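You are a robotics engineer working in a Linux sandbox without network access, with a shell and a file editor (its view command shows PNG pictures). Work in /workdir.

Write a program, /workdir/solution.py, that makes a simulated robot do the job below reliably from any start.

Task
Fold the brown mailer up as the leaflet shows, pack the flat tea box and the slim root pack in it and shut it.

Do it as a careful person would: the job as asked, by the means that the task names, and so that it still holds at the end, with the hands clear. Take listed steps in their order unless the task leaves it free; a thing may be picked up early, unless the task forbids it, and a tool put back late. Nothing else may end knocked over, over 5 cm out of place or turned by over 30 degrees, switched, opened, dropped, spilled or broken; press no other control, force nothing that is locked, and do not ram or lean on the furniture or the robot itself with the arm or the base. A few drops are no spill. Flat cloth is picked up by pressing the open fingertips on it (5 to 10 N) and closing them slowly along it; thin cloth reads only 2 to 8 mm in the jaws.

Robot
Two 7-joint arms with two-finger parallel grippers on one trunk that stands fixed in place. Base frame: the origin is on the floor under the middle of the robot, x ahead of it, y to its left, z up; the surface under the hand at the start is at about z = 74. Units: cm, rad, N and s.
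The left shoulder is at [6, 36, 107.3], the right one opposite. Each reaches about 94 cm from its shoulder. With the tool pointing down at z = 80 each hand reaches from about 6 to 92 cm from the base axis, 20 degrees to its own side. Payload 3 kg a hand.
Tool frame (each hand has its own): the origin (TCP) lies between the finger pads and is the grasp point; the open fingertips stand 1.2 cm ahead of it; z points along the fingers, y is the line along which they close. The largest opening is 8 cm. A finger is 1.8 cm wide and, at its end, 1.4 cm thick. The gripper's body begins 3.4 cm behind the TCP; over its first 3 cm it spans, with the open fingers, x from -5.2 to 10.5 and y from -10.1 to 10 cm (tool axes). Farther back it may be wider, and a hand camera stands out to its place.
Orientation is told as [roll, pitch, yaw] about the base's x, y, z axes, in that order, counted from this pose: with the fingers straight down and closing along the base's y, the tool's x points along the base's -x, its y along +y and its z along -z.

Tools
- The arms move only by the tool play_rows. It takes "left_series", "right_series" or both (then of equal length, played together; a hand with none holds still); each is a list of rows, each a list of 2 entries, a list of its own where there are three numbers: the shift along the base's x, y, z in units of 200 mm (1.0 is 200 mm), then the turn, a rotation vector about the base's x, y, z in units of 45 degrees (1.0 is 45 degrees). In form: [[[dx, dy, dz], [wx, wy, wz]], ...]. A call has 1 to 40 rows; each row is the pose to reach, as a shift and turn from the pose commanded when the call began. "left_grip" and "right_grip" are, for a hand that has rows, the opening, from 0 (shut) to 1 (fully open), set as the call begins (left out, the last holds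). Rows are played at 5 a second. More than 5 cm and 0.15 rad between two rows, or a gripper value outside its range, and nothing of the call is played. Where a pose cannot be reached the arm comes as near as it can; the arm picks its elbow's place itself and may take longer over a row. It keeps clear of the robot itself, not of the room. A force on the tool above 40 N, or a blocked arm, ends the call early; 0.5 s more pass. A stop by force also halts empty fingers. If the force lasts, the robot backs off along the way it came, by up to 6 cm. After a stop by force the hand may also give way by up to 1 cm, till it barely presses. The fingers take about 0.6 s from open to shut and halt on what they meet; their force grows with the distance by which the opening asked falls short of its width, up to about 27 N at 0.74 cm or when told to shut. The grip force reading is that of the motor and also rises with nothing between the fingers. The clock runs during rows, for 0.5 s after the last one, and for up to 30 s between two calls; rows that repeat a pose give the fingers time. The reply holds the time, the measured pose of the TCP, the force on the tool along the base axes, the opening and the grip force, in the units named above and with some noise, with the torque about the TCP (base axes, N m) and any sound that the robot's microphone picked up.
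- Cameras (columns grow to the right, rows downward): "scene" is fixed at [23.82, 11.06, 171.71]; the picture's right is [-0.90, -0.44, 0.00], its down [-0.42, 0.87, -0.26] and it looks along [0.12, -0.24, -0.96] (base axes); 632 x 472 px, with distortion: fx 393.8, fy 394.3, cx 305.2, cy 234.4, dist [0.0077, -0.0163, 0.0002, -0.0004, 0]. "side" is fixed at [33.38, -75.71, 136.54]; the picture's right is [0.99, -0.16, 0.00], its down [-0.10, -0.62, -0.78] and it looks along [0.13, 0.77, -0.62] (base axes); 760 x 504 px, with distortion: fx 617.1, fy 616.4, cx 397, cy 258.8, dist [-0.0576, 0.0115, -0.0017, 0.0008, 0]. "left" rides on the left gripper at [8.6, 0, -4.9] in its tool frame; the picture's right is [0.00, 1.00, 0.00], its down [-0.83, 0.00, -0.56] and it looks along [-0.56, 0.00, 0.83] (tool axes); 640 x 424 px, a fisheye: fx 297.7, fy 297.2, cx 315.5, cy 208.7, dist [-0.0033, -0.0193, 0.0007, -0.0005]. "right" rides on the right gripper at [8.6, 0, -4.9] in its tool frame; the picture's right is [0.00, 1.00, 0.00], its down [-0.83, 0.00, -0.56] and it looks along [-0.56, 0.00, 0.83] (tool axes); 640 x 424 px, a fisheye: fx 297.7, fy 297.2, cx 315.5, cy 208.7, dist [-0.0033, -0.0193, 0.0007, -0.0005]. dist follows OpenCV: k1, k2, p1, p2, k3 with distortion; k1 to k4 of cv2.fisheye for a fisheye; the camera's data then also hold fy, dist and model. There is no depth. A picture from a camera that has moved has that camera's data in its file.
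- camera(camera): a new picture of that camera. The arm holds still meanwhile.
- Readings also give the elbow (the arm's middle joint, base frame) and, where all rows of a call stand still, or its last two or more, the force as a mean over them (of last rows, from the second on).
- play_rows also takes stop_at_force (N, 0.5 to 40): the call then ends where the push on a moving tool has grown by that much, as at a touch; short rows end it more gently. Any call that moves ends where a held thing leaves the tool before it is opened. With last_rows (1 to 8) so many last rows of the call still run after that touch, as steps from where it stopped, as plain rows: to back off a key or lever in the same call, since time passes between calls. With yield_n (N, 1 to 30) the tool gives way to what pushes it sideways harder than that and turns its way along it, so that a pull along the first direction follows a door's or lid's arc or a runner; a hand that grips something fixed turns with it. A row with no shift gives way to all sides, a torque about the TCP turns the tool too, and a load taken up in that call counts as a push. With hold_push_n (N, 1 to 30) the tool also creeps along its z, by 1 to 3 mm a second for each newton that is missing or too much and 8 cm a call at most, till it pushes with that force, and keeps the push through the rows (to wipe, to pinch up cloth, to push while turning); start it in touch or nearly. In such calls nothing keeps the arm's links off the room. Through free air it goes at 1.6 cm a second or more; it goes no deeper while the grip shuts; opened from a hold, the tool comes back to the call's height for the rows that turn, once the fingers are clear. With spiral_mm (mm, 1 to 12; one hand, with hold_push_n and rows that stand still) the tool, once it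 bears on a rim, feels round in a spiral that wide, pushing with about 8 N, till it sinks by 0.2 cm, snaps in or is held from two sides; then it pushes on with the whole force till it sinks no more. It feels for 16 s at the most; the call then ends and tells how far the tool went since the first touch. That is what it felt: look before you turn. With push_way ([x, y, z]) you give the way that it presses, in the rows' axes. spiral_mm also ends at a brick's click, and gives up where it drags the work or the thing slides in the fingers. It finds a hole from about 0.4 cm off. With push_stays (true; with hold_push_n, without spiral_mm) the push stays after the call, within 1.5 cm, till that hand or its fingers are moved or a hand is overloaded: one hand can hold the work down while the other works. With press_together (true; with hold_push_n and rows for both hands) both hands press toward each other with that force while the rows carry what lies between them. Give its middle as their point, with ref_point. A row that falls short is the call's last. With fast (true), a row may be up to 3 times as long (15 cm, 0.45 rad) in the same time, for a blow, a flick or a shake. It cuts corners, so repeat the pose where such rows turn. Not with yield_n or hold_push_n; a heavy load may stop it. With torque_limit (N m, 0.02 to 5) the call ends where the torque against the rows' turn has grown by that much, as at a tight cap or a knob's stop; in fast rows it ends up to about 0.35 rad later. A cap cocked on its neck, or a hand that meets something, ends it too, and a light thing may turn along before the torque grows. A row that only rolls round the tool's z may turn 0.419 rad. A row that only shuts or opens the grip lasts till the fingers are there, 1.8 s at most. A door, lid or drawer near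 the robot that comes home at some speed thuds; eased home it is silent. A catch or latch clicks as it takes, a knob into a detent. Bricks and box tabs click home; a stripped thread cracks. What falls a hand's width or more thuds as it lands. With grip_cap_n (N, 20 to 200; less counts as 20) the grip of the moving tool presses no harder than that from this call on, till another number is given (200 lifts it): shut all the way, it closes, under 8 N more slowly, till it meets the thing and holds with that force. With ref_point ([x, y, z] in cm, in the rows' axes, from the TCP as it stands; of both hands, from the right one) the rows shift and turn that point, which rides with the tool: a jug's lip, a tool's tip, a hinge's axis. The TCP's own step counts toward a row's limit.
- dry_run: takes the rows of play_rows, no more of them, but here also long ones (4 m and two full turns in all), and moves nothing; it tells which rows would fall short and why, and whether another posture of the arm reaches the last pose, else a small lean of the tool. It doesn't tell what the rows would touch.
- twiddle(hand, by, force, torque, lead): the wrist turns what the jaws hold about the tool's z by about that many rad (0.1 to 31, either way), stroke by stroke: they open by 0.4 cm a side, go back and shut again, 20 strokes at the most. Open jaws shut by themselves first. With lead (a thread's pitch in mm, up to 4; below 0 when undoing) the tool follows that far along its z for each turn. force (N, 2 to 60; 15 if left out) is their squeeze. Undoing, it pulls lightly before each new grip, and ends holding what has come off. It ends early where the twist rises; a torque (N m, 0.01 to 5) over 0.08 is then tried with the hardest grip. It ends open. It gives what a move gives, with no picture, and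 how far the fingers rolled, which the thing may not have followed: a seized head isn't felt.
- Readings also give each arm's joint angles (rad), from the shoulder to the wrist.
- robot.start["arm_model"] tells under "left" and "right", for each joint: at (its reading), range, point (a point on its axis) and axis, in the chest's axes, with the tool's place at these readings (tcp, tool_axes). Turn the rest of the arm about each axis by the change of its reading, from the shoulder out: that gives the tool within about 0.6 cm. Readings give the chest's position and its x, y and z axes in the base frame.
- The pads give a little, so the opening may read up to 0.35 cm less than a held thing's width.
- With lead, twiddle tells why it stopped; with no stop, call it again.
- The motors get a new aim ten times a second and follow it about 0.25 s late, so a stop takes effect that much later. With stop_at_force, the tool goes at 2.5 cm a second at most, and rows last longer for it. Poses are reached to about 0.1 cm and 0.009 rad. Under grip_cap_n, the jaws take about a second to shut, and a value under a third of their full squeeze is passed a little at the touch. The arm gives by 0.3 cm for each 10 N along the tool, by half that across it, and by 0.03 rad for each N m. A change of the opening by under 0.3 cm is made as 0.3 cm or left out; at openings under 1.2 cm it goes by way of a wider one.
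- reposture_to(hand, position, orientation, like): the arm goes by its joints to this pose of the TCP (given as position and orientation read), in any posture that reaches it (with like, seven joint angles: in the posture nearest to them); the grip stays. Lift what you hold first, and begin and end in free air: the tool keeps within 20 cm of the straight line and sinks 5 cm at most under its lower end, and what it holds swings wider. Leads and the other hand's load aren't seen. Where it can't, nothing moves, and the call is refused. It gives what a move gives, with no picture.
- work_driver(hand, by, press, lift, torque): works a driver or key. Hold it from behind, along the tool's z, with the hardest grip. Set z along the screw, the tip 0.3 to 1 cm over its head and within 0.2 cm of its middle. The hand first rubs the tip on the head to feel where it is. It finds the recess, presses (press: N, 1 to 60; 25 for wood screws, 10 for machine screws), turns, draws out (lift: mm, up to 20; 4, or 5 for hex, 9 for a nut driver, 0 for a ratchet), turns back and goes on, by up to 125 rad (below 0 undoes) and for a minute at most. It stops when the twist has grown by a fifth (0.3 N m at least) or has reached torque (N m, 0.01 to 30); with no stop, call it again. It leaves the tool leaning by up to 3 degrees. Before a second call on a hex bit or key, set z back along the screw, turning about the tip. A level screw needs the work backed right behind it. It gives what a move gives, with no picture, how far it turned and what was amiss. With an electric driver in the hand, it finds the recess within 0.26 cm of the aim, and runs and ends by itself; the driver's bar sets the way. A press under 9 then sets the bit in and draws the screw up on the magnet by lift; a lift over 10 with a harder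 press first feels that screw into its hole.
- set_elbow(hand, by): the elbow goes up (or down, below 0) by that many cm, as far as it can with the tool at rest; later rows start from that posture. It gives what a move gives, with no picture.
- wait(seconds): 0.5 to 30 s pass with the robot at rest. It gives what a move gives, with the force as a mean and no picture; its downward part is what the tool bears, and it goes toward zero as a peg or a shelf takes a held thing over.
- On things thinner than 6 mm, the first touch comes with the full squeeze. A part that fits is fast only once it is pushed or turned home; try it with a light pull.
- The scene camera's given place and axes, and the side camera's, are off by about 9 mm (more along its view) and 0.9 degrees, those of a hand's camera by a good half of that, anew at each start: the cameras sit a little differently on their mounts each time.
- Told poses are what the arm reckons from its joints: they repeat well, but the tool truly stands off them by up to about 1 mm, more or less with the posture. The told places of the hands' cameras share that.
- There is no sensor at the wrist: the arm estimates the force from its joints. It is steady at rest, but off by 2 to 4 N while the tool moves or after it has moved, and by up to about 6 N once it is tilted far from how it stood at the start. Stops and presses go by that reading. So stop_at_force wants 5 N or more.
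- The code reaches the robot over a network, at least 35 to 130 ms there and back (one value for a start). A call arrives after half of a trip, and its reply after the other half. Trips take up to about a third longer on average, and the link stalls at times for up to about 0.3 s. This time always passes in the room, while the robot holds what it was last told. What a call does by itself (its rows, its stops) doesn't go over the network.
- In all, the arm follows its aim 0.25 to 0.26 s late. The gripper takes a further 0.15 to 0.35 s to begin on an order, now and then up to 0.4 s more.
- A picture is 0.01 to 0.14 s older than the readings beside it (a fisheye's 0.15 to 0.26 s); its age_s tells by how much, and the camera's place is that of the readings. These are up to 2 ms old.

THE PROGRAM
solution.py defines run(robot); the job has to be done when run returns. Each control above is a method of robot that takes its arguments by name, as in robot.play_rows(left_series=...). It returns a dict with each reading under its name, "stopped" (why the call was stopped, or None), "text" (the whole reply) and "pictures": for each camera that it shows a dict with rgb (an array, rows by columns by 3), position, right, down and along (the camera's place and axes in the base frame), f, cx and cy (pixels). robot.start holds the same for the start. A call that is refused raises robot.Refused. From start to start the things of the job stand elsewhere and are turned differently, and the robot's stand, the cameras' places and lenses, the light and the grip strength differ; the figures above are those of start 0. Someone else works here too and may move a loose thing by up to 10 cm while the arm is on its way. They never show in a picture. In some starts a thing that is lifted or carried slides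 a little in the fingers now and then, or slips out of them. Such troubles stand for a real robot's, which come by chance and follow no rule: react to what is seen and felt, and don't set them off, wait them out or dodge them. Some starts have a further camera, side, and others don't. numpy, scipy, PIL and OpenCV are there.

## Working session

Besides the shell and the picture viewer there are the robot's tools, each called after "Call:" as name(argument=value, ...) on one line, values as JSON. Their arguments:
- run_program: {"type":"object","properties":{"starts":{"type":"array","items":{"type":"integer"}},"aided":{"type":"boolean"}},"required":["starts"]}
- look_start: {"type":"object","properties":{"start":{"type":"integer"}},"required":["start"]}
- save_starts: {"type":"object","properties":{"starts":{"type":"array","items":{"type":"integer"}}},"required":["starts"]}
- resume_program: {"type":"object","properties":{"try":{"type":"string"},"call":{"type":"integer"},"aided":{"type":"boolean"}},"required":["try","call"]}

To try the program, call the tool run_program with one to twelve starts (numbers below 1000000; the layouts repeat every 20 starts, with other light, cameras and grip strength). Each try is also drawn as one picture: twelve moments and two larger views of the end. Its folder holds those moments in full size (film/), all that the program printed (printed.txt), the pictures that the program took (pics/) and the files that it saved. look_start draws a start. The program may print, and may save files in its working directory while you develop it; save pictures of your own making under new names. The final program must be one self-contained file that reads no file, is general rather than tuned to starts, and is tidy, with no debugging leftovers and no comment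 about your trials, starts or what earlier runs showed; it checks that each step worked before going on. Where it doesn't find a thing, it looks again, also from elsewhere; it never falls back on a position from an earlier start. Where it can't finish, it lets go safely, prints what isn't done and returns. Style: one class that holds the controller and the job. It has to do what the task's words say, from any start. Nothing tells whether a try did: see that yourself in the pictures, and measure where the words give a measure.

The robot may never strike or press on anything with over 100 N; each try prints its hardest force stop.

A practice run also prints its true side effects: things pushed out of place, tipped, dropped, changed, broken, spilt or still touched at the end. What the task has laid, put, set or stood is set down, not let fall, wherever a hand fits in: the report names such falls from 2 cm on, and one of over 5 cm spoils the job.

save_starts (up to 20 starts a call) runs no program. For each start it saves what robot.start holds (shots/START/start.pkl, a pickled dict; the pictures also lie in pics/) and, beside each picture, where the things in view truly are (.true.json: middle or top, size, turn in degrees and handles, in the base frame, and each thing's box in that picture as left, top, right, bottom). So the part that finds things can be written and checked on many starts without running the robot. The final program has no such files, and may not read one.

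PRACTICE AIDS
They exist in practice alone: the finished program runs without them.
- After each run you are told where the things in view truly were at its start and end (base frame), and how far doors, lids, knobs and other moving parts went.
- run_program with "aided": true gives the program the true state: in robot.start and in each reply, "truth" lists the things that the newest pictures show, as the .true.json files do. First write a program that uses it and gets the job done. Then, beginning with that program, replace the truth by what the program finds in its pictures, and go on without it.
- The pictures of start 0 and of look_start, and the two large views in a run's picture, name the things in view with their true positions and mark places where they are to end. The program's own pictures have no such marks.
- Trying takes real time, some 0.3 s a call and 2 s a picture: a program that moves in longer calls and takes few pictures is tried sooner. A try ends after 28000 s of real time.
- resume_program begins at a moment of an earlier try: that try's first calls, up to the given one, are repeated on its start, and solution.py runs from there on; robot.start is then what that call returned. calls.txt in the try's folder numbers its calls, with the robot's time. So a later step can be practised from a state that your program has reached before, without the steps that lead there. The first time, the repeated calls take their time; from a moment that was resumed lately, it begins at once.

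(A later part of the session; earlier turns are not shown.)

```bash
cd /workdir && wc -l src/*.py && cat src/a_head.py src/b_motion.py
```

```text
   80 src/a_head.py
  152 src/b_motion.py
  206 src/c_vision.py
  384 src/d_job.py
  822 total
"""Folds a die-cut mailer with two arms, packs two flat things in it and shuts it.

Lengths are in cm and angles in degrees; poses are 4x4 matrices. The mailer's own frame lies on
the table under the middle of its floor: x to the right wall, y to the lid, z up.
"""
import re

import cv2
import numpy as np
from scipy.spatial.transform import Rotation

SIDES = {"left": -1, "right": 1}
OTHER = {"left": "right", "right": "left"}
HEIGHT = 74.0
TIP = 1.22
CELL = 0.25
GRID = np.dstack(np.meshgrid(np.arange(10, 90, CELL), np.arange(-60, 60, CELL), HEIGHT))
GOODS = {"root pack": (12.0, 4.6), "tea box": (10.0, 5.0)}
THICK = 1.7
PLACE = {"x": 3, "y": 3, "yaw": 8}
DOWN = np.diag([-1.0, 1, -1, 1])
ELBOW_OUT = [-1.84, 1.16, 1.92, 2.5, -1.05, 1.44, -0.7]
CARD_TINT = np.array([0.35, -0.15], np.float32)  # log(R/G), log(B/G) of the card against the table


def shift(x=0.0, y=0.0, z=0.0):
    pose = np.eye(4)
    pose[:3, 3] = x, y, z
    return pose


def turn(x=0.0, y=0.0, z=0.0):
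    """The turn by this rotation vector."""
    pose = np.eye(4)
    pose[:3, :3] = cv2.Rodrigues(np.radians([x, y, z]))[0]
    return pose


def apply(pose, points):
    return np.asarray(points) @ pose[:3, :3].T + pose[:3, 3]


def unit(angle):
    return np.array([np.cos(np.radians(angle)), np.sin(np.radians(angle))])


def wrap(angle, period=360):
    return (angle + period / 2) % period - period / 2


def mirrored(*half):
    return list(half) + [(-x, y) for x, y in half[::-1]]


def die_cut():
    """Each panel's parent, its crease on the parent and its outline (along, away from the crease)."""
    ear = [(-0.3, 0), (-0.3, 4.0), (-0.7, 4.3), (-4.0, 4.3), (-5.45, 1.9), (-5.45, 0)]
    wing = [(-0.1, 0), (-0.5, 1.3), (-1.8, 3.0), (-4.0, 4.8), (-6.5, 4.8), (-8.35, 0)]
    panels = {
        "floor": (None, shift(z=0.15), mirrored((7.84, -4.66), (7.84, 4.66))),
        "front": ("floor", shift(y=-4.66) @ np.diag([1.0, -1, 1, 1]),
                  mirrored((7.48, 0), (7.48, 5.68), (1.05, 5.68), (0.55, 4.8))),
        "back": ("floor", shift(y=4.66), mirrored((7.48, 0), (7.48, 5.68))),
        "lid": ("back", shift(y=5.68), mirrored((6.7, 0), (6.7, 8.97))),
        "tuck": ("lid", shift(y=8.97), mirrored((6.3, 0), (6.3, 3.0), (5.7, 4.3), (4.4, 5.0))),
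    }
    for side, sign in SIDES.items():
        for name, parent, x, outline in (
                ("front ear", "front", 7.48, ear), ("back ear", "back", 7.48, ear), ("wing", "lid", 6.7, wing),
                ("outer", "floor", 7.84, mirrored((4.8, 0), (4.8, 5.69)))):
            panels[f"{side} {name}"] = parent, np.diag([sign, 1.0, 1, 1]) @ shift(x) @ turn(z=-90), outline
        panels[f"{side} top"] = f"{side} outer", shift(y=5.69), mirrored((4.4, 0), (4.4, 0.69))
        panels[f"{side} inner"] = f"{side} top", shift(y=0.69), mirrored((4.4, 0), (4.1, 5.58))
    return panels


PANELS = die_cut()


class MailerPacker:
    def __init__(self, robot):
        self.robot = robot
        self.reading = robot.start
        self.aim = {hand: self.pose(hand) for hand in SIDES}
        self.clicked = False
        self.table_tint = {}
        self.rim = {name: self.cut_up(outline) for name, (_, _, outline) in PANELS.items()}
        mounts = [(camera, i) for camera in ("scene", *SIDES) for i in range(6)]
        self.state = dict.fromkeys([*PANELS, *mounts, "y", "roll"], 0.0) | {"x": 45.0, "z": HEIGHT, "yaw": -90.0}
        self.near, self.far = "right", "left"
        self.bench = None
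        self.room = None

    # ---------------------------------------------------------------- moving

    def pose(self, hand):
        vector = Rotation.from_euler("xyz", self.reading[f"{hand}_orientation"]).as_rotvec(degrees=True)
        return shift(*self.reading[f"{hand}_position"]) @ turn(*vector) @ DOWN

    def width(self, hand):
        return self.reading[f"{hand}_width"]

    @property
    def box(self):
        return self.frames()[None]

    @box.setter
    def box(self, pose):
        self.state.update(x=pose[0, 3], y=pose[1, 3], yaw=np.degrees(np.arctan2(pose[1, 0], pose[0, 0])))

    def at(self, hand, point, camera, ahead=0.0, lean=0.0, nod=0.0, tool=(0, 0, 0), frame=None):
        """The pose that puts a point of the tool on a point of the mailer, mirrored for the left hand.

        The hand's camera stands out toward the bearing `camera` (0 is outward, 90 toward the lid);
        the hand then leans toward its camera by `nod`, outward by `lean` and to the front by `ahead`.
        """
        sign = SIDES[hand]
        local = shift(*point) @ turn(x=ahead) @ turn(y=lean) @ turn(z=camera + 180) @ DOWN
        local = local @ turn(y=-nod) @ shift(*-np.array(tool))
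        return (self.box if frame is None else frame) @ np.diag([sign, 1, 1, 1]) @ local @ np.diag([1, sign, 1, 1])

    @staticmethod
    def split(hand, pose):
        """A pose as place, lean and yaw, the yaw within the one turn that the wrist has."""
        axis = np.cross([0, 0, -1], pose[:3, 2])
        size = np.linalg.norm(axis)
        lean = axis / max(size, 1e-9) * np.degrees(np.arctan2(size, -pose[2, 2]))
        upright = turn(*-lean) @ pose @ DOWN
        middle = np.degrees(np.arctan2(pose[1, 3] + 36 * SIDES[hand], pose[0, 3] - 6)) + 45 * SIDES[hand]
        yaw = middle + wrap(np.degrees(np.arctan2(upright[1, 0], upright[0, 0])) - middle)
        return np.array([*pose[:3, 3], *lean[:2], yaw])

    def rows(self, paths, step):
        """Cuts the hands' paths into rows of equal count, none longer than a step."""
        rows = {hand: [self.aim[hand]] for hand in paths}
        for index in range(max(map(len, paths.values()))):
            legs, count = {}, 1
            for hand, path in paths.items():
                start = self.split(hand, rows[hand][-1])
                change = self.split(hand, path[min(index, len(path) - 1)]) - start
                legs[hand] = start, change
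                count = max(count, np.linalg.norm(change[:3]) / step, (np.hypot(*change[3:5]) + abs(change[5])) / 8.3)
            for hand, (start, change) in legs.items():
                for row in np.linspace(start, start + change, int(np.ceil(count - 1e-6)) + 1)[1:]:
                    rows[hand].append(shift(*row[:3]) @ turn(*row[3:5]) @ turn(z=row[5]) @ DOWN)
        return {hand: path[1:] for hand, path in rows.items()}

    def series(self, hand, rows):
        start = self.aim[hand]
        return [[((row[:3, 3] - start[:3, 3]) / 20).tolist(),
                 (Rotation.from_matrix(row[:3, :3] @ start[:3, :3].T).as_rotvec(degrees=True) / 45).tolist()]
                for row in rows]

    def move(self, paths, grips=None, step=3.0, rest=0.0, **options):
        """Moves the hands through their poses and rests there; False if a touch that was asked for ended it."""
        rows = {hand: path + path[-1:] * round(5 * rest) for hand, path in self.rows(paths, step).items()}
        options.update({f"{hand}_grip": min(opening, 8) / 8 for hand, opening in (grips or {}).items()})
        while any(rows.values()):
            self.reading = self.robot.play_rows(
                **{f"{hand}_series": self.series(hand, path[:40]) for hand, path in rows.items()}, **options)
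            text, stopped = self.reading["text"], self.reading["stopped"]
            self.clicked |= "click" in text
            self.aim.update({hand: path[:40][-1] for hand, path in rows.items()})
            short = any(np.linalg.norm((self.pose(hand) - self.aim[hand])[:3, 3]) > 1.6 for hand in rows)
            if stopped or short or "hold_push_n" in options:
                self.aim.update({hand: self.pose(hand) for hand in rows})
            played = 40
            if stopped and "left the tool" in text:
                row = re.search(r"row (\d+)", text)
                played = int(row[1]) if row else 1
            elif stopped and "stop_at_force" in options:
                return False
            elif stopped or short:
                raise RuntimeError("an arm was held up")
            rows = {hand: path[played:] for hand, path in rows.items()}
        return True

    def go(self, hand, *path, grip=None, **options):
        return self.move({hand: path or [self.aim[hand]]}, None if grip is None else {hand: grip}, **options)

    def rise(self, hand, by, **options):
        return self.go(hand, shift(z=by) @ self.aim[hand], **options)

    def back_off(self, hand, by, **options):
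        return self.go(hand, self.aim[hand] @ shift(z=-by), **options)

    def settle(self, hand, *path, **options):
        """Moves a free hand and takes its aim anew from where it comes to rest."""
        self.go(hand, *path, rest=0.6, **options)
        self.aim[hand] = self.pose(hand)

    @staticmethod
    def above(pose):
        return shift(z=max(2, HEIGHT + 17 - pose[2, 3])) @ pose

    def approach(self, hand, *path, **options):
        """Brings a free hand down to these poses from above."""
        self.settle(hand, self.above(path[0]), *path, **options)

    def park(self, *hands):
        """Takes free hands to their own sides, open, the cameras looking in."""
        homes = {hand: shift(47, -40 * SIDES[hand], HEIGHT + 27) @ turn(z=80 * SIDES[hand]) @ DOWN for hand in hands}
        away = [hand for hand in hands if np.abs(self.aim[hand] - homes[hand]).max() > 0.5]
        if away:
            self.move({hand: [self.above(self.aim[hand]), homes[hand]] for hand in away}, step=4)
        for hand in hands:
            if np.abs(np.subtract(self.reading[f"{hand}_joint angles"], ELBOW_OUT)).max() > 0.15:
                self.reading = self.robot.reposture_to(hand=hand, position=homes[hand][:3, 3].tolist(),
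                                                       orientation=[0, 0, 1.4 * SIDES[hand]], like=ELBOW_OUT)
                self.aim[hand] = self.pose(hand)
        self.move({hand: [homes[hand]] for hand in hands}, dict.fromkeys(hands, 8), rest=0.6)
        self.aim.update({hand: self.pose(hand) for hand in hands})

    def pinch(self, hand):
        """Shuts the fingers and checks that they hold one layer of card."""
        self.go(hand, grip=0, rest=1.0)
        self.check_pinch(hand)

    def check_pinch(self, *hands):
        if not all(0.12 < self.width(hand) < 0.75 for hand in hands):
            raise RuntimeError("the card is not between the fingers")

    def let_go(self, hand, opening=2.4, by=7):
        self.go(hand, grip=opening, rest=0.8)
        self.back_off(hand, by)

    def press_down(self, hand, pose, force):
        """Sets the shut fingers on the card from just above and leaves them pressing on it."""
        self.go(hand, shift(z=11) @ pose, shift(z=0.6) @ pose, grip=0)
        if self.rise(hand, -1.8, step=0.3, stop_at_force=8):
            raise RuntimeError("there is nothing to hold down")
        self.go(hand, rest=1.2, hold_push_n=force, push_way=[0, 0, -1], push_stays=True)
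```

```bash
cd /workdir && cat src/c_vision.py
```

```text
    # ---------------------------------------------------------------- seeing

    def look(self, camera):
        return self.digest(camera, self.robot.camera(camera=camera)["pictures"][camera])

    def digest(self, camera, picture):
        """Adds to a picture its camera's pose and maps of where it shows card and bare table."""
        pose = shift(*picture["position"])
        pose[:3, :3] = np.array([picture["right"], picture["down"], picture["along"]]).T
        log = np.log(cv2.GaussianBlur(np.asarray(picture["rgb"], np.float32), (0, 0), 0.9) + 8)
        tint = log[..., ::2] - log[..., 1:2]
        if camera not in self.table_tint:
            counts = np.histogram2d(*tint.reshape(-1, 2).T, bins=200, range=[(-1, 1)] * 2)[0]
            counts = cv2.GaussianBlur(counts, (0, 0), 2)
            pairs = counts * np.roll(counts, np.rint(-100 * CARD_TINT).astype(int), (0, 1))
            self.table_tint[camera] = np.float32(np.unravel_index(pairs.argmax(), pairs.shape)) / 100 - 0.995
        tint -= self.table_tint[camera]
        tone = tint @ CARD_TINT / (CARD_TINT @ CARD_TINT)
        foreign = (np.linalg.norm(tint - tone[..., None] * CARD_TINT, axis=2) > 0.11) | (tone > 1.6)
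        return {**picture, "camera": camera, "pose": pose, "tint": tint,
                "card": np.where(foreign, 0, np.clip(tone, 0, 1)).astype(np.float32),
                "table": (np.linalg.norm(tint, axis=2) < 0.1).astype(np.float32)}

    def eye(self, view, state=None):
        """The true pose of a picture's camera: the told one, corrected for how it sits on its mount."""
        mount = [(state or self.state)[view["camera"], i] for i in range(6)]
        return view["pose"] @ shift(*mount[:3]) @ turn(*mount[3:])

    def project(self, view, points, state=None):
        x, y, z = np.moveaxis(apply(np.linalg.inv(self.eye(view, state)), points), -1, 0)
        k = view.get("dist", [0] * 5)
        if view.get("model") == "fisheye":
            radius = np.hypot(x, y) + 1e-9
            angle = np.minimum(np.arctan2(radius, z), 1.5)
            gain = angle * np.polyval([*k[3::-1], 1], angle ** 2) / radius
            u, v = x * gain, y * gain
        else:
            x, y = x / z, y / z
            r2 = x * x + y * y
            gain = np.polyval([k[4], k[1], k[0], 1], r2)
            u = x * gain + 2 * k[2] * x * y + k[3] * (r2 + 2 * x * x)
            v = y * gain + 2 * k[3] * x * y + k[2] * (r2 + 2 * y * y)
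        return np.stack([view["f"] * u + view["cx"], view.get("fy", view["f"]) * v + view["cy"]], -1)

    @staticmethod
    def sample(image, pixels):
        return cv2.remap(image, np.float32(pixels), None, cv2.INTER_LINEAR)

    def frames(self, state=None):
        """The pose of each panel."""
        state = state or self.state
        frames = {None: shift(state["x"], state["y"], state["z"]) @ turn(z=state["yaw"]) @ turn(y=state["roll"])}
        for name, (parent, crease, _) in PANELS.items():
            frames[name] = frames[parent] @ crease @ turn(x=state[name])
        return frames

    def rims(self, state=None):
        """For each panel, short pieces of its outline: [piece, face, end, xyz]."""
        frames = self.frames(state)
        return [apply(frames[name], rim) for name, rim in self.rim.items()]

    @staticmethod
    def cut_up(outline):
        corners = np.array(outline, float)
        points = np.concatenate([np.linspace(a, b, int(np.linalg.norm(b - a) / 0.6) + 1, endpoint=False)
                                 for a, b in zip(corners, np.roll(corners, -1, 0))])
        pieces = np.zeros((len(points), 2, 2, 3))
        pieces[..., :2] = np.stack([points, np.roll(points, -1, 0)], 1)[:, None]
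        pieces[..., 2] = [[-0.15], [0.15]]
        return pieces

    def silhouette(self, view, state=None):
        mask = np.zeros(view["card"].shape, np.float32)
        for rim in self.rims(state):
            for face in self.project(view, rim[:, :, 0], state).swapaxes(0, 1):
                cv2.fillPoly(mask, [np.rint(face * 8).astype(np.int32, order="C")], 1, shift=3)
        return mask

    def match(self, view, reach):
        """Pairs the model's outline with the nearest borders between card and table in a picture."""
        pixels = self.project(view, np.concatenate(self.rims()))
        along = pixels[:, 0, 1] - pixels[:, 0, 0]
        normal = along[:, ::-1] * [1, -1] / (np.linalg.norm(along, axis=1, keepdims=True) + 1e-9)
        piece, normal = np.tile(np.arange(len(normal)), 2), np.concatenate([normal, -normal])
        face = np.einsum("pfc,pc->pf", pixels.mean(2)[piece], normal).argmax(1)
        middle = pixels.mean(2)[piece, face]
        free = self.sample(self.silhouette(view), middle[:, None] + normal[:, None] * [[2], [4], [6]]).max(1) < 0.3
        piece, face, middle, normal = piece[free], face[free], middle[free], normal[free]
        steps = np.arange(-reach - 3, reach + 5)
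        lines = middle[:, None] + normal[:, None] * steps[:, None]
        card, table = self.sample(view["card"], lines), self.sample(view["table"], lines)
        here, after = card[:, 3:-4], card[:, 4:-3]
        border = (here >= 0.5) & (after < 0.5) & (card[:, 1:-6] > 0.6) & (table[:, 7:] > 0.5)
        offsets = np.where(border, steps[3:-4] + (here - 0.5) / np.maximum(here - after, 1e-6), np.inf)
        offset = offsets[np.arange(len(offsets)), np.abs(offsets).argmin(1)]
        found = np.isfinite(offset)
        return piece[found], face[found], normal[found], ((middle * normal).sum(1) + offset)[found]

    def fit(self, views, doubts, reaches=(14, 9, 5, 3, 3)):
        """Fits the doubted entries of the state to the pictures; gives the number of pieces that agree."""
        names, spread = list(doubts), np.array(list(doubts.values()), float)
        prior = np.array([self.state[name] for name in names])

        def errors(state):
            points = np.concatenate(self.rims(state)).mean(2)
            return np.concatenate([(self.project(view, points[piece, face], state) * normal).sum(1) - target
                                   for view, (piece, face, normal, target) in zip(views, matches)])

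        for reach in reaches:
            matches = [self.match(view, reach) for view in views]
            values, error = np.array([self.state[name] for name in names]), errors(self.state)
            slope = np.stack([errors({**self.state, name: value + 0.01}) - error
                              for name, value in zip(names, values)], 1) / 0.01
            step = np.zeros(len(names))
            for _ in range(5):
                weighted = slope.T / (1 + ((error + slope @ step) / (reach / 3)) ** 2) ** 2 / 4
                step = -np.linalg.solve(weighted @ slope + np.diag(spread ** -2),
                                        weighted @ error + (values - prior) / spread ** 2)
            self.state.update(zip(names, values + step))
        return int((np.abs(errors(self.state)) < 1.5).sum())

    def ground(self, view, layer, height=0.0):
        """A layer of a picture as a map of the table."""
        return self.sample(view[layer], self.project(view, GRID + [0, 0, height]))

    def search(self, view, spread=180):
        """Puts the mailer's model where it covers the most card and the least table."""
        evidence = np.float32(self.ground(view, "card") > 0.6) - self.ground(view, "table")
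        evidence = cv2.resize(evidence, None, fx=0.5, fy=0.5, interpolation=cv2.INTER_AREA)
        evidence = cv2.copyMakeBorder(evidence, 70, 70, 70, 70, cv2.BORDER_CONSTANT)
        eye, best = self.eye(view)[:3, 3], []
        for yaw in self.state["yaw"] + np.arange(-spread, spread, 4):
            shadow = np.zeros((141, 141), np.float32)
            for rim in self.rims({**self.state, "yaw": yaw}):
                rays = rim[:, 0, 0] - eye
                spots = (eye + rays * (HEIGHT - eye[2]) / rays[:, 2:])[:, :2] - [self.state["x"], self.state["y"]]
                cv2.fillPoly(shadow, [np.rint(spots / (2 * CELL) + 70).astype(np.int32, order="C")], 1)
            _, score, _, (column, row) = cv2.minMaxLoc(cv2.matchTemplate(evidence, shadow, cv2.TM_CCORR))
            best.append((score - shadow.sum() / 4, *GRID[2 * row, 2 * column, :2], yaw))
        self.state.update(zip(("x", "y", "yaw"), max(best)[1:]))

    def find_edge(self, bare):
        """The frame of the table's near edge on a map of bare table: x along it, y onto the table."""
        bare = cv2.morphologyEx(np.uint8(bare), cv2.MORPH_OPEN, np.ones((5, 5), np.uint8))
        rows = np.flatnonzero(bare.any(1))
        points = GRID[rows, bare[rows].argmax(1), :2] - [CELL / 2, 0]
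        lines = [np.polyfit(points[[a, b], 1], points[[a, b], 0], 1)
                 for a in range(0, len(points), 12) for b in range(a + 60, len(points), 12)]
        near = max((np.abs(np.polyval(line, points[:, 1]) - points[:, 0]) < 0.4 for line in lines), key=np.sum)
        slope, x = np.polyfit(points[near, 1], points[near, 0], 1)
        return shift(x, 0, HEIGHT) @ turn(z=-90 - np.degrees(np.arctan(slope)))

    def misfit(self, views):
        """The share of the mailer's model on which the pictures show bare table."""
        masks = [cv2.erode(self.silhouette(view), np.ones((5, 5))) for view in views]
        table, card = (sum(((view[layer] > 0.6) * mask).sum() for view, mask in zip(views, masks))
                       for layer in ("table", "card"))
        return (table + 10) / (table + card + 10)

    def overview(self, *folds):
        """With both hands out of the way, measures the mailer's place, these folds and the room round it."""
        self.park(*SIDES)
        views = [self.look(camera) for camera in ("scene", *SIDES)]
        doubts = PLACE | dict.fromkeys(folds, 10)
        self.fit(views, doubts)
        self.map_room(views)
        self.note(f"overview {self.misfit(views):.3f} " + " ".join(f"{self.state[fold]:.0f}" for fold in folds))
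        return views

    def map_room(self, views):
        """Maps how far each spot on the table is from anything other than the mailer."""
        for view in views:
            view["clear"] = np.maximum(view["table"], cv2.dilate(self.silhouette(view), np.ones((9, 9))))
        clear = np.max([self.ground(view, "clear") for view in views], 0) > 0.5
        clear |= apply(np.linalg.inv(self.bench), GRID)[..., 1] < 1
        clear = cv2.morphologyEx(np.uint8(clear), cv2.MORPH_CLOSE, np.ones((5, 5)))
        self.room = CELL * (cv2.distanceTransform(clear, cv2.DIST_L2, 3) - cv2.distanceTransform(1 - clear, cv2.DIST_L2, 3))

    def clearest(self, way, sideways, inward):
        """Shifts a way of the mailer along and onto the table, within these bounds, to keep clear of things."""
        points = np.concatenate(self.rims())[::2, 0, 0]
        points = apply(np.linalg.inv(self.box), points[points[:, 2] < HEIGHT + 2.5])

        def cost(offset):
            spots = np.array([apply(box, points) for box in way(shift(*offset))])
            room = self.sample(self.room, (spots - GRID[0, 0])[..., :2] / CELL)
            return (np.maximum(0, 2.5 - room) ** 2).sum(1).max() + 0.02 * offset @ offset

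        return way(shift(*min((self.bench[:3, :2] @ [x, y] for x in range(-sideways, sideways + 1) for y in inward), key=cost)))

    def find_good(self, view, name):
        """The pose of a patch of this thing's size that lies free on the table, if the picture has one."""
        view["mailer"] = cv2.dilate(self.silhouette(view), np.ones((5, 5)))
        table, mailer = (self.ground(view, layer, THICK / 2) for layer in ("table", "mailer"))
        covered = 1 - np.maximum(table, mailer)
        covered[apply(np.linalg.inv(self.bench), GRID)[..., 1] < 0.5] = 0.25
        cells = np.dstack(np.meshgrid(*[np.arange(-32, 33) * CELL] * 2))
        found = []
        for yaw in range(0, 180, 3):
            outside = (np.abs(cells @ turn(z=yaw)[:2, :2]) - np.array(GOODS[name]) / 2).max(2)
            body, ring = np.clip(0.8 - outside / CELL, 0, 1), np.clip(2 - np.abs(outside - 0.7) / CELL, 0, 1)
            scores = cv2.filter2D(covered, -1, body / body.sum() - ring / ring.sum())
            found.append((scores.max(), yaw, *GRID.reshape(-1, 3)[scores.argmax()]))
        score, yaw, *place = max(found)
        return (shift(*place) @ turn(z=yaw), score)
```

```bash
cd /workdir && cat src/d_job.py
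```

```text
    # ---------------------------------------------------------------- the flat blank

    def survey(self):
        """Finds the blank, sets the cameras right on it and finds the table's edge."""
        self.park(*SIDES)
        views = [self.look(camera) for camera in ("scene", *SIDES)]
        self.search(views[0])
        self.fit(views[:1], PLACE)
        middle = shift(*apply(self.box, [0, 4, 0])) @ turn(z=-90)
        for hand in SIDES:
            for point, camera, lean in (((2, -2, 13), 25, 0), ((3, 0, 25), -10, -15), ((12, -3, 25), -90, 0)):
                self.settle(hand, self.at(hand, point, camera, lean=lean, frame=middle))
                views.append(self.look(hand))
            self.park(hand)
        self.fit(views, PLACE | {(camera, i): 0.8 for camera in ("scene", *SIDES) for i in range(6)}, (20, 14, 9, 5, 3, 3))
        self.bench = self.find_edge(np.max([self.ground(view, "table") for view in views[3:]], 0) > 0.5)
        self.map_room(views)

    def stage(self, sideways, depth, yaw=0):
        """A free place for the mailer in easy reach, no deeper on the table than this."""
        depth = np.clip(45 - self.bench[0, 3], 8.8, depth)
        place = self.bench @ shift(sideways, depth) @ turn(z=yaw)
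        return self.clearest(lambda offset: [offset @ place], 16, (0, -1, -2) if depth > 11 else [0])[0]

    def way(self, goal):
        """Places for the mailer from here to the goal, by way of a spot with room to turn it."""
        start = self.box
        change = np.linalg.inv(start) @ goal
        yaws = np.linspace(0, np.degrees(np.arctan2(change[1, 0], change[0, 0])), 10)
        turning = [shift(*(goal - start)[:3, 3] / 2) @ start @ turn(z=yaw) for yaw in yaws]
        return self.clearest(lambda offset: [*np.linspace(start, offset @ turning[0], 4), *offset @ turning[1:-1],
                                             *np.linspace(offset @ turning[-1], goal, 4)], 16, (-2, 0, 2, 4))

    def notch(self, hand, box, play):
        """Where the shut fingers stand on the table in the notch between a back ear and a wing."""
        level = self.at(hand, (0, 0, 0), -90, frame=self.bench)
        box = box @ np.diag([SIDES[hand], 1, 1, 1])
        normals, offsets = np.array([[0.517, 0.856], [0.774, -0.633]]), np.array([13.5, -0.18])
        reach = np.abs(normals @ box[:3, :2].T @ level[:3, :2]) @ [0.9, 1.4]
        level[:3, 3] = apply(box, [*np.linalg.solve(normals, offsets + reach + play), TIP + 0.06])
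        return level

    def slide(self, goal):
        """Cages the blank between the fingers of both hands and slides it to a new place."""
        entry = {hand: self.notch(hand, self.box, 0.7) for hand in SIDES}
        self.move({hand: [shift(z=up) @ entry[hand] for up in (12, 1.2)] for hand in SIDES}, dict.fromkeys(SIDES, 0))
        self.move({hand: [entry[hand]] for hand in SIDES}, step=0.3, rest=0.2)
        way = self.way(goal)
        self.move({hand: [self.notch(hand, box, 0.25) for box in way] for hand in SIDES}, step=0.8)
        self.move({hand: [shift(z=24) @ self.aim[hand]] for hand in SIDES})
        self.box = goal

    def bring_to_edge(self):
        goal = self.stage((np.linalg.inv(self.bench) @ self.box)[0, 3], 8.8)
        self.slide(goal)
        self.overview()
        print('off goal',(np.linalg.inv(goal)@self.box)[:2,[0,3]].ravel()[1:])

    def fold_front(self):
        """Holds the floor down and wedges the overhanging front wall up and well past upright."""
        self.near, self.far = ("right", "left") if apply(self.box, [0, -18, 0])[1] < 0 else ("left", "right")
        hand = self.far

        def finger(place, ahead):
            return self.at(hand, (-4.6, place[0] - 4.66, place[1]), 90, ahead, tool=(0.9, 0, TIP))

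        def wedge(angle, ahead, under=1.8, gap=0.0):
            return finger((5.68 + gap) * unit(180 - angle) + under * unit(ahead - 90), ahead)

        def arc(angle):
            return finger(4.3 * unit(180 - angle) + [0, 0.15], np.interp(angle, [60, 120], [31, 35]))

        upright = self.at(hand, (-3, -13, 11), 60, 20)
        self.settle(hand, upright, shift(z=6) @ wedge(0, 22, gap=0.5), grip=0)
        self.press_down(self.near, self.at(self.near, (0, 2.6, 1.8), -90, -30), 25)
        for ahead in (28, 25, 22, 20):
            trial = self.series(hand, [wedge(0, ahead, -1, 0.7), wedge(0, ahead, gap=0.7)])
            if not self.robot.dry_run(**{f"{hand}_series": trial}).get(f"{hand} hand would fall short"):
                break
        self.go(hand, wedge(0, ahead, -2, 0.4))
        self.go(hand, wedge(0, ahead, gap=0.4), wedge(0, ahead), step=0.6)
        self.go(hand, *[wedge(angle, np.interp(angle, [20, 60], [ahead, 31])) for angle in range(4, 57, 4)])
        self.note("wedged", hand)
        self.go(hand, *[arc(angle) for angle in range(64, 143, 6)], rest=4)
        self.note(f"front {ahead}", hand)
        self.go(hand, *[arc(angle) for angle in range(130, 59, -10)], shift(z=4) @ arc(60), upright)
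        self.state["front"] = 79
        self.park(self.near)
        self.overview("front")

    def wall_grip(self, hand, angle, lean=20, height=3.9, frame=None):
        """The pinch on the front wall by which the mailer is held."""
        y, z = height * unit(180 - angle)
        return self.at(hand, (4.5, y - 4.66, z + 0.15), 0, 90 - angle, lean, frame=frame)

    def take_hold(self, hand, grip, opening=2.6):
        self.approach(hand, grip @ shift(z=-6), grip=opening)
        self.go(hand, grip, step=1.5)
        self.pinch(hand)

    def chain(self, frame, tilt, lift, front, back, lid, tuck):
        """The pinches on front wall and tuck for a tilted and lifted floor and these folds."""
        root = np.array([-4.66, 0.15 + lift])
        headings = np.cumsum([tilt, back, lid, tuck])
        end = root + unit(headings) @ [9.32, 5.68, 8.97, 3]
        return {self.far: self.at(self.far, (2.5, *root + 3 * unit(180 - front + tilt)), 0, 90 - front + tilt, frame=frame),
                self.near: self.at(self.near, (1.5, *end), 0, headings[-1] - 90, frame=frame)}

    def bend(self, frame, hands, shapes, rest=0.4):
        poses = [self.chain(frame, *shape) for a, b in zip(shapes, shapes[1:])
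                 for shape in np.linspace(a, b, int(np.abs(np.subtract(a, b)).max() / 6) + 2)[1:]]
        self.move({hand: [pose[hand] for pose in poses] for hand in hands}, rest=rest)
        self.check_pinch(*hands)

    def fold_back(self):
        """Creases tuck and lid in the air, then holds the floor down and drives the back wall up by them."""
        sign = SIDES[self.near]
        across = self.stage(-8 * sign, 16, -83 * sign)
        standing = (0, 0, self.state["front"], 0, 0, 0)
        self.take_hold(self.far, self.chain(self.box, *standing)[self.far], 4)
        self.bend(self.box, [self.far], [standing, (0, 14, 75, 0, 0, 0)], 0)
        self.go(self.far, self.chain(across, 5, 14, 70, 0, 0, 0)[self.far], self.chain(across, 18, 16, 53, 0, 0, 0)[self.far])
        self.box = across
        offered = (15.5, 16, 50.5, 0, 0, 0)
        grip = self.chain(across, *offered)[self.near]
        self.settle(self.near, grip @ shift(z=-7))
        self.note("offer", "scene", self.near)
        self.go(self.near, grip, step=1.5)
        self.pinch(self.near)
        creased, laid = (35, 8, 88, -7, -95, 128), (0, 0.1, 78, 10, -16, 92)
        self.bend(across, SIDES, [offered, (25, 16, 50, 0, 0, -18), (33, 16, 58, -5, -20, -3), (40, 16, 70, -7, -50, 30),
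                                  (40, 13, 80, -7, -85, 90), creased], 4)
        self.note("creased", "scene")
        self.bend(across, SIDES, [creased, (10, 3, 75, 0, -30, 100), laid])
        self.let_go(self.far, 3, 6)
        self.press_down(self.far, self.at(self.far, (0, -2.3, 1.7), -90, 10), 28)
        driven, tucked = (0, 0, 70, 143, -113, 45), (0, 0, 70, 90, -125, 105)
        self.bend(across, [self.near], [laid, (0, 0, 70, 20, -32, 85), (0, 0, 70, 50, -65, 80), (0, 0, 70, 90, -90, 65),
                                      (0, 0, 70, 120, -105, 55), driven], 4)
        self.note("driven", "scene")
        self.bend(across, [self.near], [driven, tucked], 3)
        self.bend(across, [self.near], [tucked, (0, 0, 70, 80, -70, 70)])
        self.let_go(self.near, 4, 8)
        self.rise(self.far, 10)
        self.state.update(back=76, lid=-76, tuck=71)
        self.overview("front", "back", "lid", "tuck")

    def turn_square(self):
        """Takes the mailer by its front wall and turns it, lid away, to where both hands can work."""
        way = self.way(self.stage(0, 17))
        self.take_hold(self.far, self.wall_grip(self.far, self.state["front"]))
        self.go(self.far, *[self.wall_grip(self.far, 88, frame=box) for box in way], step=1, rest=0.4)
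        self.check_pinch(self.far)
        self.box = way[-1]
        self.state["front"] = 88
        self.note("square", "scene", self.near)
        self.fit([self.look("scene"), self.look(self.near)], PLACE | {"back": 5, "lid": 5, "tuck": 5})
        self.note("fit")

    # ---------------------------------------------------------------- the side walls

    def fold_ear(self, hand, end):
        """Sweeps the front (-1) or back (1) ear round to well past square with the shut fingers."""
        def finger(angle, out=0.0, wide=0.0):
            radius = np.interp(angle, [0, 45, 90, 140], [3.2, 2.7, 2.8, 3.3])
            x, y = radius * unit(-angle) + (0.15 + 1.4 * abs(unit(angle)[0])) * unit(90 - angle)
            place = 7.48 + x + out, end * (y + wide + (4.71 if end < 0 else 5.06)), np.interp(angle, [0, 45], [2, 2.7])
            ahead = np.interp(angle, [0, 30, 60, 100], [10, 22, 20, 3]) if end > 0 else 0
            lean = np.interp(angle, [35, 60, 90, 120], [28, 22, 12, 5]) if end > 0 else 7
            return self.at(hand, place, 0, ahead, lean, tool=(-0.9, 0, TIP))

        self.go(hand, shift(z=9) @ finger(0, 3, 1.6), grip=0)
        self.go(hand, finger(0, 3, 1.6), finger(0, 0, 1.6), *map(finger, (0, 15, 30, 45, *range(60, 141, 10))), step=2, rest=3)
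        self.note("ear", hand)
        self.go(hand, *map(finger, (120, 105, 90, 70)), finger(70, 3), rest=0.4)
        self.note("rest", hand)
        self.state[f"{hand} {'front' if end < 0 else 'back'} ear"] = 82

    def scoop(self, hand, x, z, lean, opening, frame=None):
        """The pose with the tip of the outer finger at this place beside the side wall."""
        return self.at(hand, (x, 0, z), -90, lean=lean, tool=(0, -opening / 2, TIP), frame=frame)

    def crease_wall(self, hand, pivot):
        """Tips the mailer so that the side wall's end leaves the table, pinches it and swings the wall up."""
        holder, box = OTHER[hand], self.box
        hold = np.linalg.inv(box) @ self.aim[holder]
        hinge = shift(-SIDES[hand] * pivot)

        def scoop(x, z, lean=50):
            return self.scoop(hand, x, z, lean, 5, np.eye(4))

        def pinched(*folds):
            x, z = unit(np.cumsum(folds)) @ [5.69, 0.69, 3.9]
            return self.at(hand, (7.84 + x, 0, 0.15 + z), -90, lean=90 - sum(folds), frame=np.eye(4))

        def both(stages, grip=None, sink=0.0, **options):
            frames = [box @ hinge @ turn(y=-SIDES[hand] * tip * 440 / (20 + pivot)) @ np.linalg.inv(hinge) for _, tip in stages]
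            self.move({hand: [frame @ pose for frame, (pose, _) in zip(frames, stages)],
                       holder: [frame @ shift(z=-sink) @ hold for frame in frames]}, grip and {hand: grip}, **options)

        self.go(hand, shift(z=8) @ self.aim[hand], box @ scoop(23, 9, 38), grip=5)
        both([(scoop(23, 5, 42), 0.5), (scoop(22, -1.5), 1)])
        self.note("tipped", hand)
        both([(scoop(18.3, -1.3), 1), (scoop(16.9, 0.9), 0.9), (scoop(16.2, 2.5), 0.75)], step=1, rest=0.2)
        both([(pinched(5, 22, 13), 0.75)], 0.001, step=0.5, rest=0.8)
        self.check_pinch(hand, holder)
        both([(pinched(12, 28, 15), 0)], step=1, rest=0.2)
        self.note("hem", hand)
        both([(pinched(*folds), 0) for folds in ((22, 24, 12), (35, 18, 10), (50, 12, 8), (70, 5, 5), (91, -3, 0))],
             sink=0.3, step=0.7, rest=4)
        self.note("up", hand)
        both([(pinched(70, 5, 3), 0), (pinched(50, 10, 5), 0)], rest=0.2)
        self.let_go(hand, 4, 4.5)
        self.note("rest", hand, "scene")

    def stand_back_wall(self, hand):
        """Draws the sagging back wall upright by its ear; the other hand then bears on both long walls."""
        holder = OTHER[hand]

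        def finger(y, z):
            return self.at(hand, (7.9, y, z), 0, lean=5, tool=(0, 0, TIP))

        def span(y, z, ahead):
            return self.at(holder, (5, y, z + 0.17), 0, ahead, 27, tool=(0, 0, TIP))

        self.go(hand, self.at(hand, (13, 2, 15), 0, lean=5), finger(3.6, 12), finger(3.6, 6.3), grip=0)
        self.go(hand, finger(3.6, 5.6), finger(2.6, 5.5), finger(1.8, 5.45), step=0.3)
        self.note("drag", hand, "scene")
        self.go(holder, self.wall_grip(holder, 83))
        self.let_go(holder, 2, 4)
        self.settle(holder, span(-0.5, 6.8, 3), grip=8)
        self.go(holder, span(-0.5, 6.2, 3), span(0.3, 6.2, 3), span(0.3, 5.5, 1.2), step=0.2)
        self.go(hand, finger(2.2, 7), finger(2.6, 12))
        self.note("span", hand, "scene")

    def roll_wall(self, hand):
        """Rolls the side wall over the ears, draws its two layers together and presses the tab home."""
        self.settle(hand, self.scoop(hand, 23, 12, 25, 4), self.scoop(hand, 24, 3.2, 30, 4), grip=4)
        self.go(hand, *[self.scoop(hand, *place, 4) for place in
                        ((19, 3.2, 33), (14, 4.2, 38), (11.5, 4.6, 38), (9.5, 4.6, 38), (8.25, 3.8, 38))], step=1, rest=0.2)
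        self.note("over", hand)
        self.clicked = False
        self.go(hand, self.scoop(hand, 8.1, 3.2, 16, 4), self.scoop(hand, 8.1, 2.2, 6, 4), step=0.5, rest=0.2)
        self.note("down", hand)
        for opening in (2.2, 1.6, 1.15):
            self.go(hand, self.scoop(hand, 8.03, 2, 0, opening), grip=opening, rest=0.6)
        self.note(f"closed {self.clicked}", hand)
        self.go(hand, self.scoop(hand, 8.03, 1.1, 0, 1.15), step=0.15, rest=0.6)
        self.note(f"home {self.clicked}", hand)
        self.let_go(hand, 3.5, 8)
        self.state.update({f"{hand} {panel}": 90 for panel in ("front ear", "back ear", "outer", "top", "inner")}, front=88, back=87)

    def first_side(self):
        for end in (-1, 1):
            self.fold_ear(self.near, end)
        self.crease_wall(self.near, 20)
        self.stand_back_wall(self.near)
        self.roll_wall(self.near)
        self.back_off(self.far, 6)
        self.park(self.near)
        self.overview("back", "lid", "tuck", f"{self.near} outer")

    def second_side(self):
        self.take_hold(self.near, self.wall_grip(self.near, 89, 30, 4.6))
        for end in (-1, 1):
            self.fold_ear(self.far, end)
        self.crease_wall(self.far, 8)
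        self.roll_wall(self.far)
        self.park(self.far)
        self.let_go(self.near)
        self.overview("back", "lid", "tuck", f"{self.far} outer")

    # ---------------------------------------------------------------- packing and shutting

    def pack(self, name, level):
        place, score = max((self.find_good(view, name) for view in self.overview()), key=lambda found: found[1])
        hand = "left" if place[1, 3] > self.state["y"] else "right"

        self.settle(hand, shift(z=10) @ self.grasp(hand, place)[0])
        place, score2 = self.find_good(self.look(hand), name)
        print(name, place[:2, 3], score, score2)
        grasp, nod = self.grasp(hand, place)
        self.go(hand, shift(z=3) @ grasp)
        self.go(hand, grasp, step=1)
        self.go(hand, grip=0, rest=1.6, grip_cap_n=20)
        width = self.width(hand)
        self.go(hand, shift(z=10) @ grasp, *[self.at(hand, (0, 0.1, z), 0, nod=nod) for z in (12, 9)])
        self.go(hand, self.at(hand, (0, 0.1, level), 0, nod=nod), step=0.5, rest=0.2)
        self.note(f"low {width} {self.width(hand)}", hand)
        self.go(hand, grip=width + 0.6, rest=1, grip_cap_n=200)
        self.rise(hand, 8, step=1)

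    def grasp(self, hand, place):
        """The grasp across a thing, and its nod: close to the shoulder the hand has to lean away from it."""
        reach = place[:3, 3] - [6, -36 * SIDES[hand], place[2, 3]]
        yaw = np.degrees(np.arctan2(place[1, 0], place[0, 0]))
        level = shift(*place[:2, 3], HEIGHT + 2.05) @ turn(z=85 * SIDES[hand] + wrap(yaw - 85 * SIDES[hand], 180))
        distance = np.linalg.norm(reach)
        roll, nod, _ = np.cross([0, 0, 1], reach / distance) @ level[:3, :3] * np.clip(6 * (30 - distance), 0, 20)
        return level @ turn(np.clip(roll, -3, 3), nod) @ DOWN, -nod

    def fold_wing(self, hand):
        """Pinches a wing, rolls it up while bowing the lid down, and pushes it well past square."""
        def lid(slope):
            return self.box @ shift(0, 4.7, 5.83) @ turn(x=slope)

        def pinched(angle, slope, nod=0, offset=(0, 0)):
            x, z = 3.7 * unit(angle) + offset
            return self.at(hand, (6.7 + x, 5.2, z), -90, lean=90 - angle, nod=nod, frame=lid(slope))

        def pushed(angle, lean, opening=4, slope=-39, nod=20):
            x, z = 3 * unit(angle) + 0.15 * unit(angle - 90)
            return self.at(hand, (6.7 + x, 5, z), -90, lean=lean, nod=nod, tool=(0.9, -opening / 2, TIP), frame=lid(slope))

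        self.settle(hand, pinched(55, 6, 0, (7, 8)), grip=5)
        self.go(hand, pinched(50, 6, 0, (6, -1.8)), pinched(45, 6, 0, (0.5, -1.8)), step=2)
        self.go(hand, pinched(45, 3), grip=0, rest=1)
        self.check_pinch(hand)
        self.go(hand, pinched(60, 0, 5), pinched(80, 0, 10), pinched(95, -10, 15), pinched(105, -25, 20),
                pinched(108, -38, 20), step=1, rest=0.2)
        self.go(hand, pushed(108, -18, 2), grip=2, rest=0.6)
        self.go(hand, pushed(110, 0), grip=4, rest=0.4)
        self.go(hand, pushed(120, 15), pushed(135, 20), pushed(148, 20), step=0.3, rest=4)
        self.note("wing", hand)
        self.go(hand, pushed(130, 20), pushed(130, 20, 4, -20, 10), pushed(120, 20, 4, 0, 0), pushed(100, 20, 4, 12, 0),
                pushed(70, 20, 4, 10, 0), step=1, rest=0.2)
        self.back_off(hand, 6)
        self.note("rest", hand)
        self.state[f"{hand} wing"] = 94

    def wing(self, hand):
        holder = OTHER[hand]
        self.take_hold(holder, self.wall_grip(holder, 89, 35, 4.7), 2.2)
        self.fold_wing(hand)
        self.let_go(holder, 2.2)
        self.park(hand)
        self.overview("lid", "tuck", f"{hand} wing")

    def shut(self):
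        def rim(z):
            return self.at(self.far, (7.75, -2.5, z), 0, lean=45, tool=(0.9, 0, TIP))

        self.approach(self.far, rim(7), grip=0)
        self.go(self.far, rim(5.55), step=0.3, rest=0.2)

        def lifter(slope, out=0.0):
            far = slope < 60
            y, z = (9.15 + out) * unit(slope) if far else 7 * unit(slope) + 0.15 * unit(slope - 90)
            return self.at(self.near, (4, 4.7 + y, 5.83 + z), -90, np.interp(slope, [70, 115], [-25, 0]), tool=(0.9, 0, TIP - 2 * far))

        self.go(self.near, lifter(5, 2.5) @ shift(z=-10), lifter(5, 2.5), grip=0)
        self.go(self.near, *map(lifter, (5, 20, 35, 50, 65, 80, 95, 110, 120, 128, 135)), step=1, rest=4)
        self.note("flip", self.near, "scene")
        self.go(self.near, lifter(120), lifter(105), lifter(105) @ shift(z=-6), step=1)
        self.note("rest", self.near, "scene")

        def straddle(slope, tuck, on_lid, on_tuck):
            corner = np.array([4.68, 5.83]) + 8.97 * unit(180 - slope)
            rear = corner + on_lid * unit(-slope) + 0.15 * unit(90 - slope)
            front = corner + on_tuck * unit(180 - slope + tuck) + 0.15 * unit(90 - slope + tuck)
            ahead = np.degrees(np.arctan2(*(rear - front)[::-1]))
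            return self.at(self.near, (2.5, *(rear + front) / 2), 0, ahead, 10, tool=(0.9, 0, TIP)), np.linalg.norm(rear - front)

        def rear_finger(y, z):
            return self.at(self.near, (1, y - 3, z), 0, lean=10, tool=(0.9, 0, TIP))

        pose, opening = straddle(66, 72, 2.3, 3)
        self.settle(self.near, pose @ shift(z=-4), grip=opening + 1)
        self.go(self.near, pose, step=1, rest=0.2)
        for stage in ((56, 80, 2.4, 3), (50, 95, 2.6, 2.9), (46, 106, 2.8, 2.8), (42, 115, 3.1, 2.7),
                      (33, 117, 3.6, 2.6), (24, 112, 4.2, 2.3)):
            pose, opening = straddle(*stage)
            self.go(self.near, pose, grip=opening, step=0.4, rest=0.4)
        self.note("tucked", self.near, "scene")
        self.go(self.near, rear_finger(0.3, 7.7), grip=6, step=0.3, rest=0.4)
        self.go(self.near, rear_finger(0, 7), step=0.3)
        self.back_off(self.far, 8)
        self.go(self.near, rear_finger(0, 5.85), step=0.2, rest=1)
        self.note("down", self.near, "scene")
        self.rise(self.near, 1, step=0.3)
        self.state.update(lid=90, tuck=90)
        self.park(self.near)
        self.overview("lid")
```

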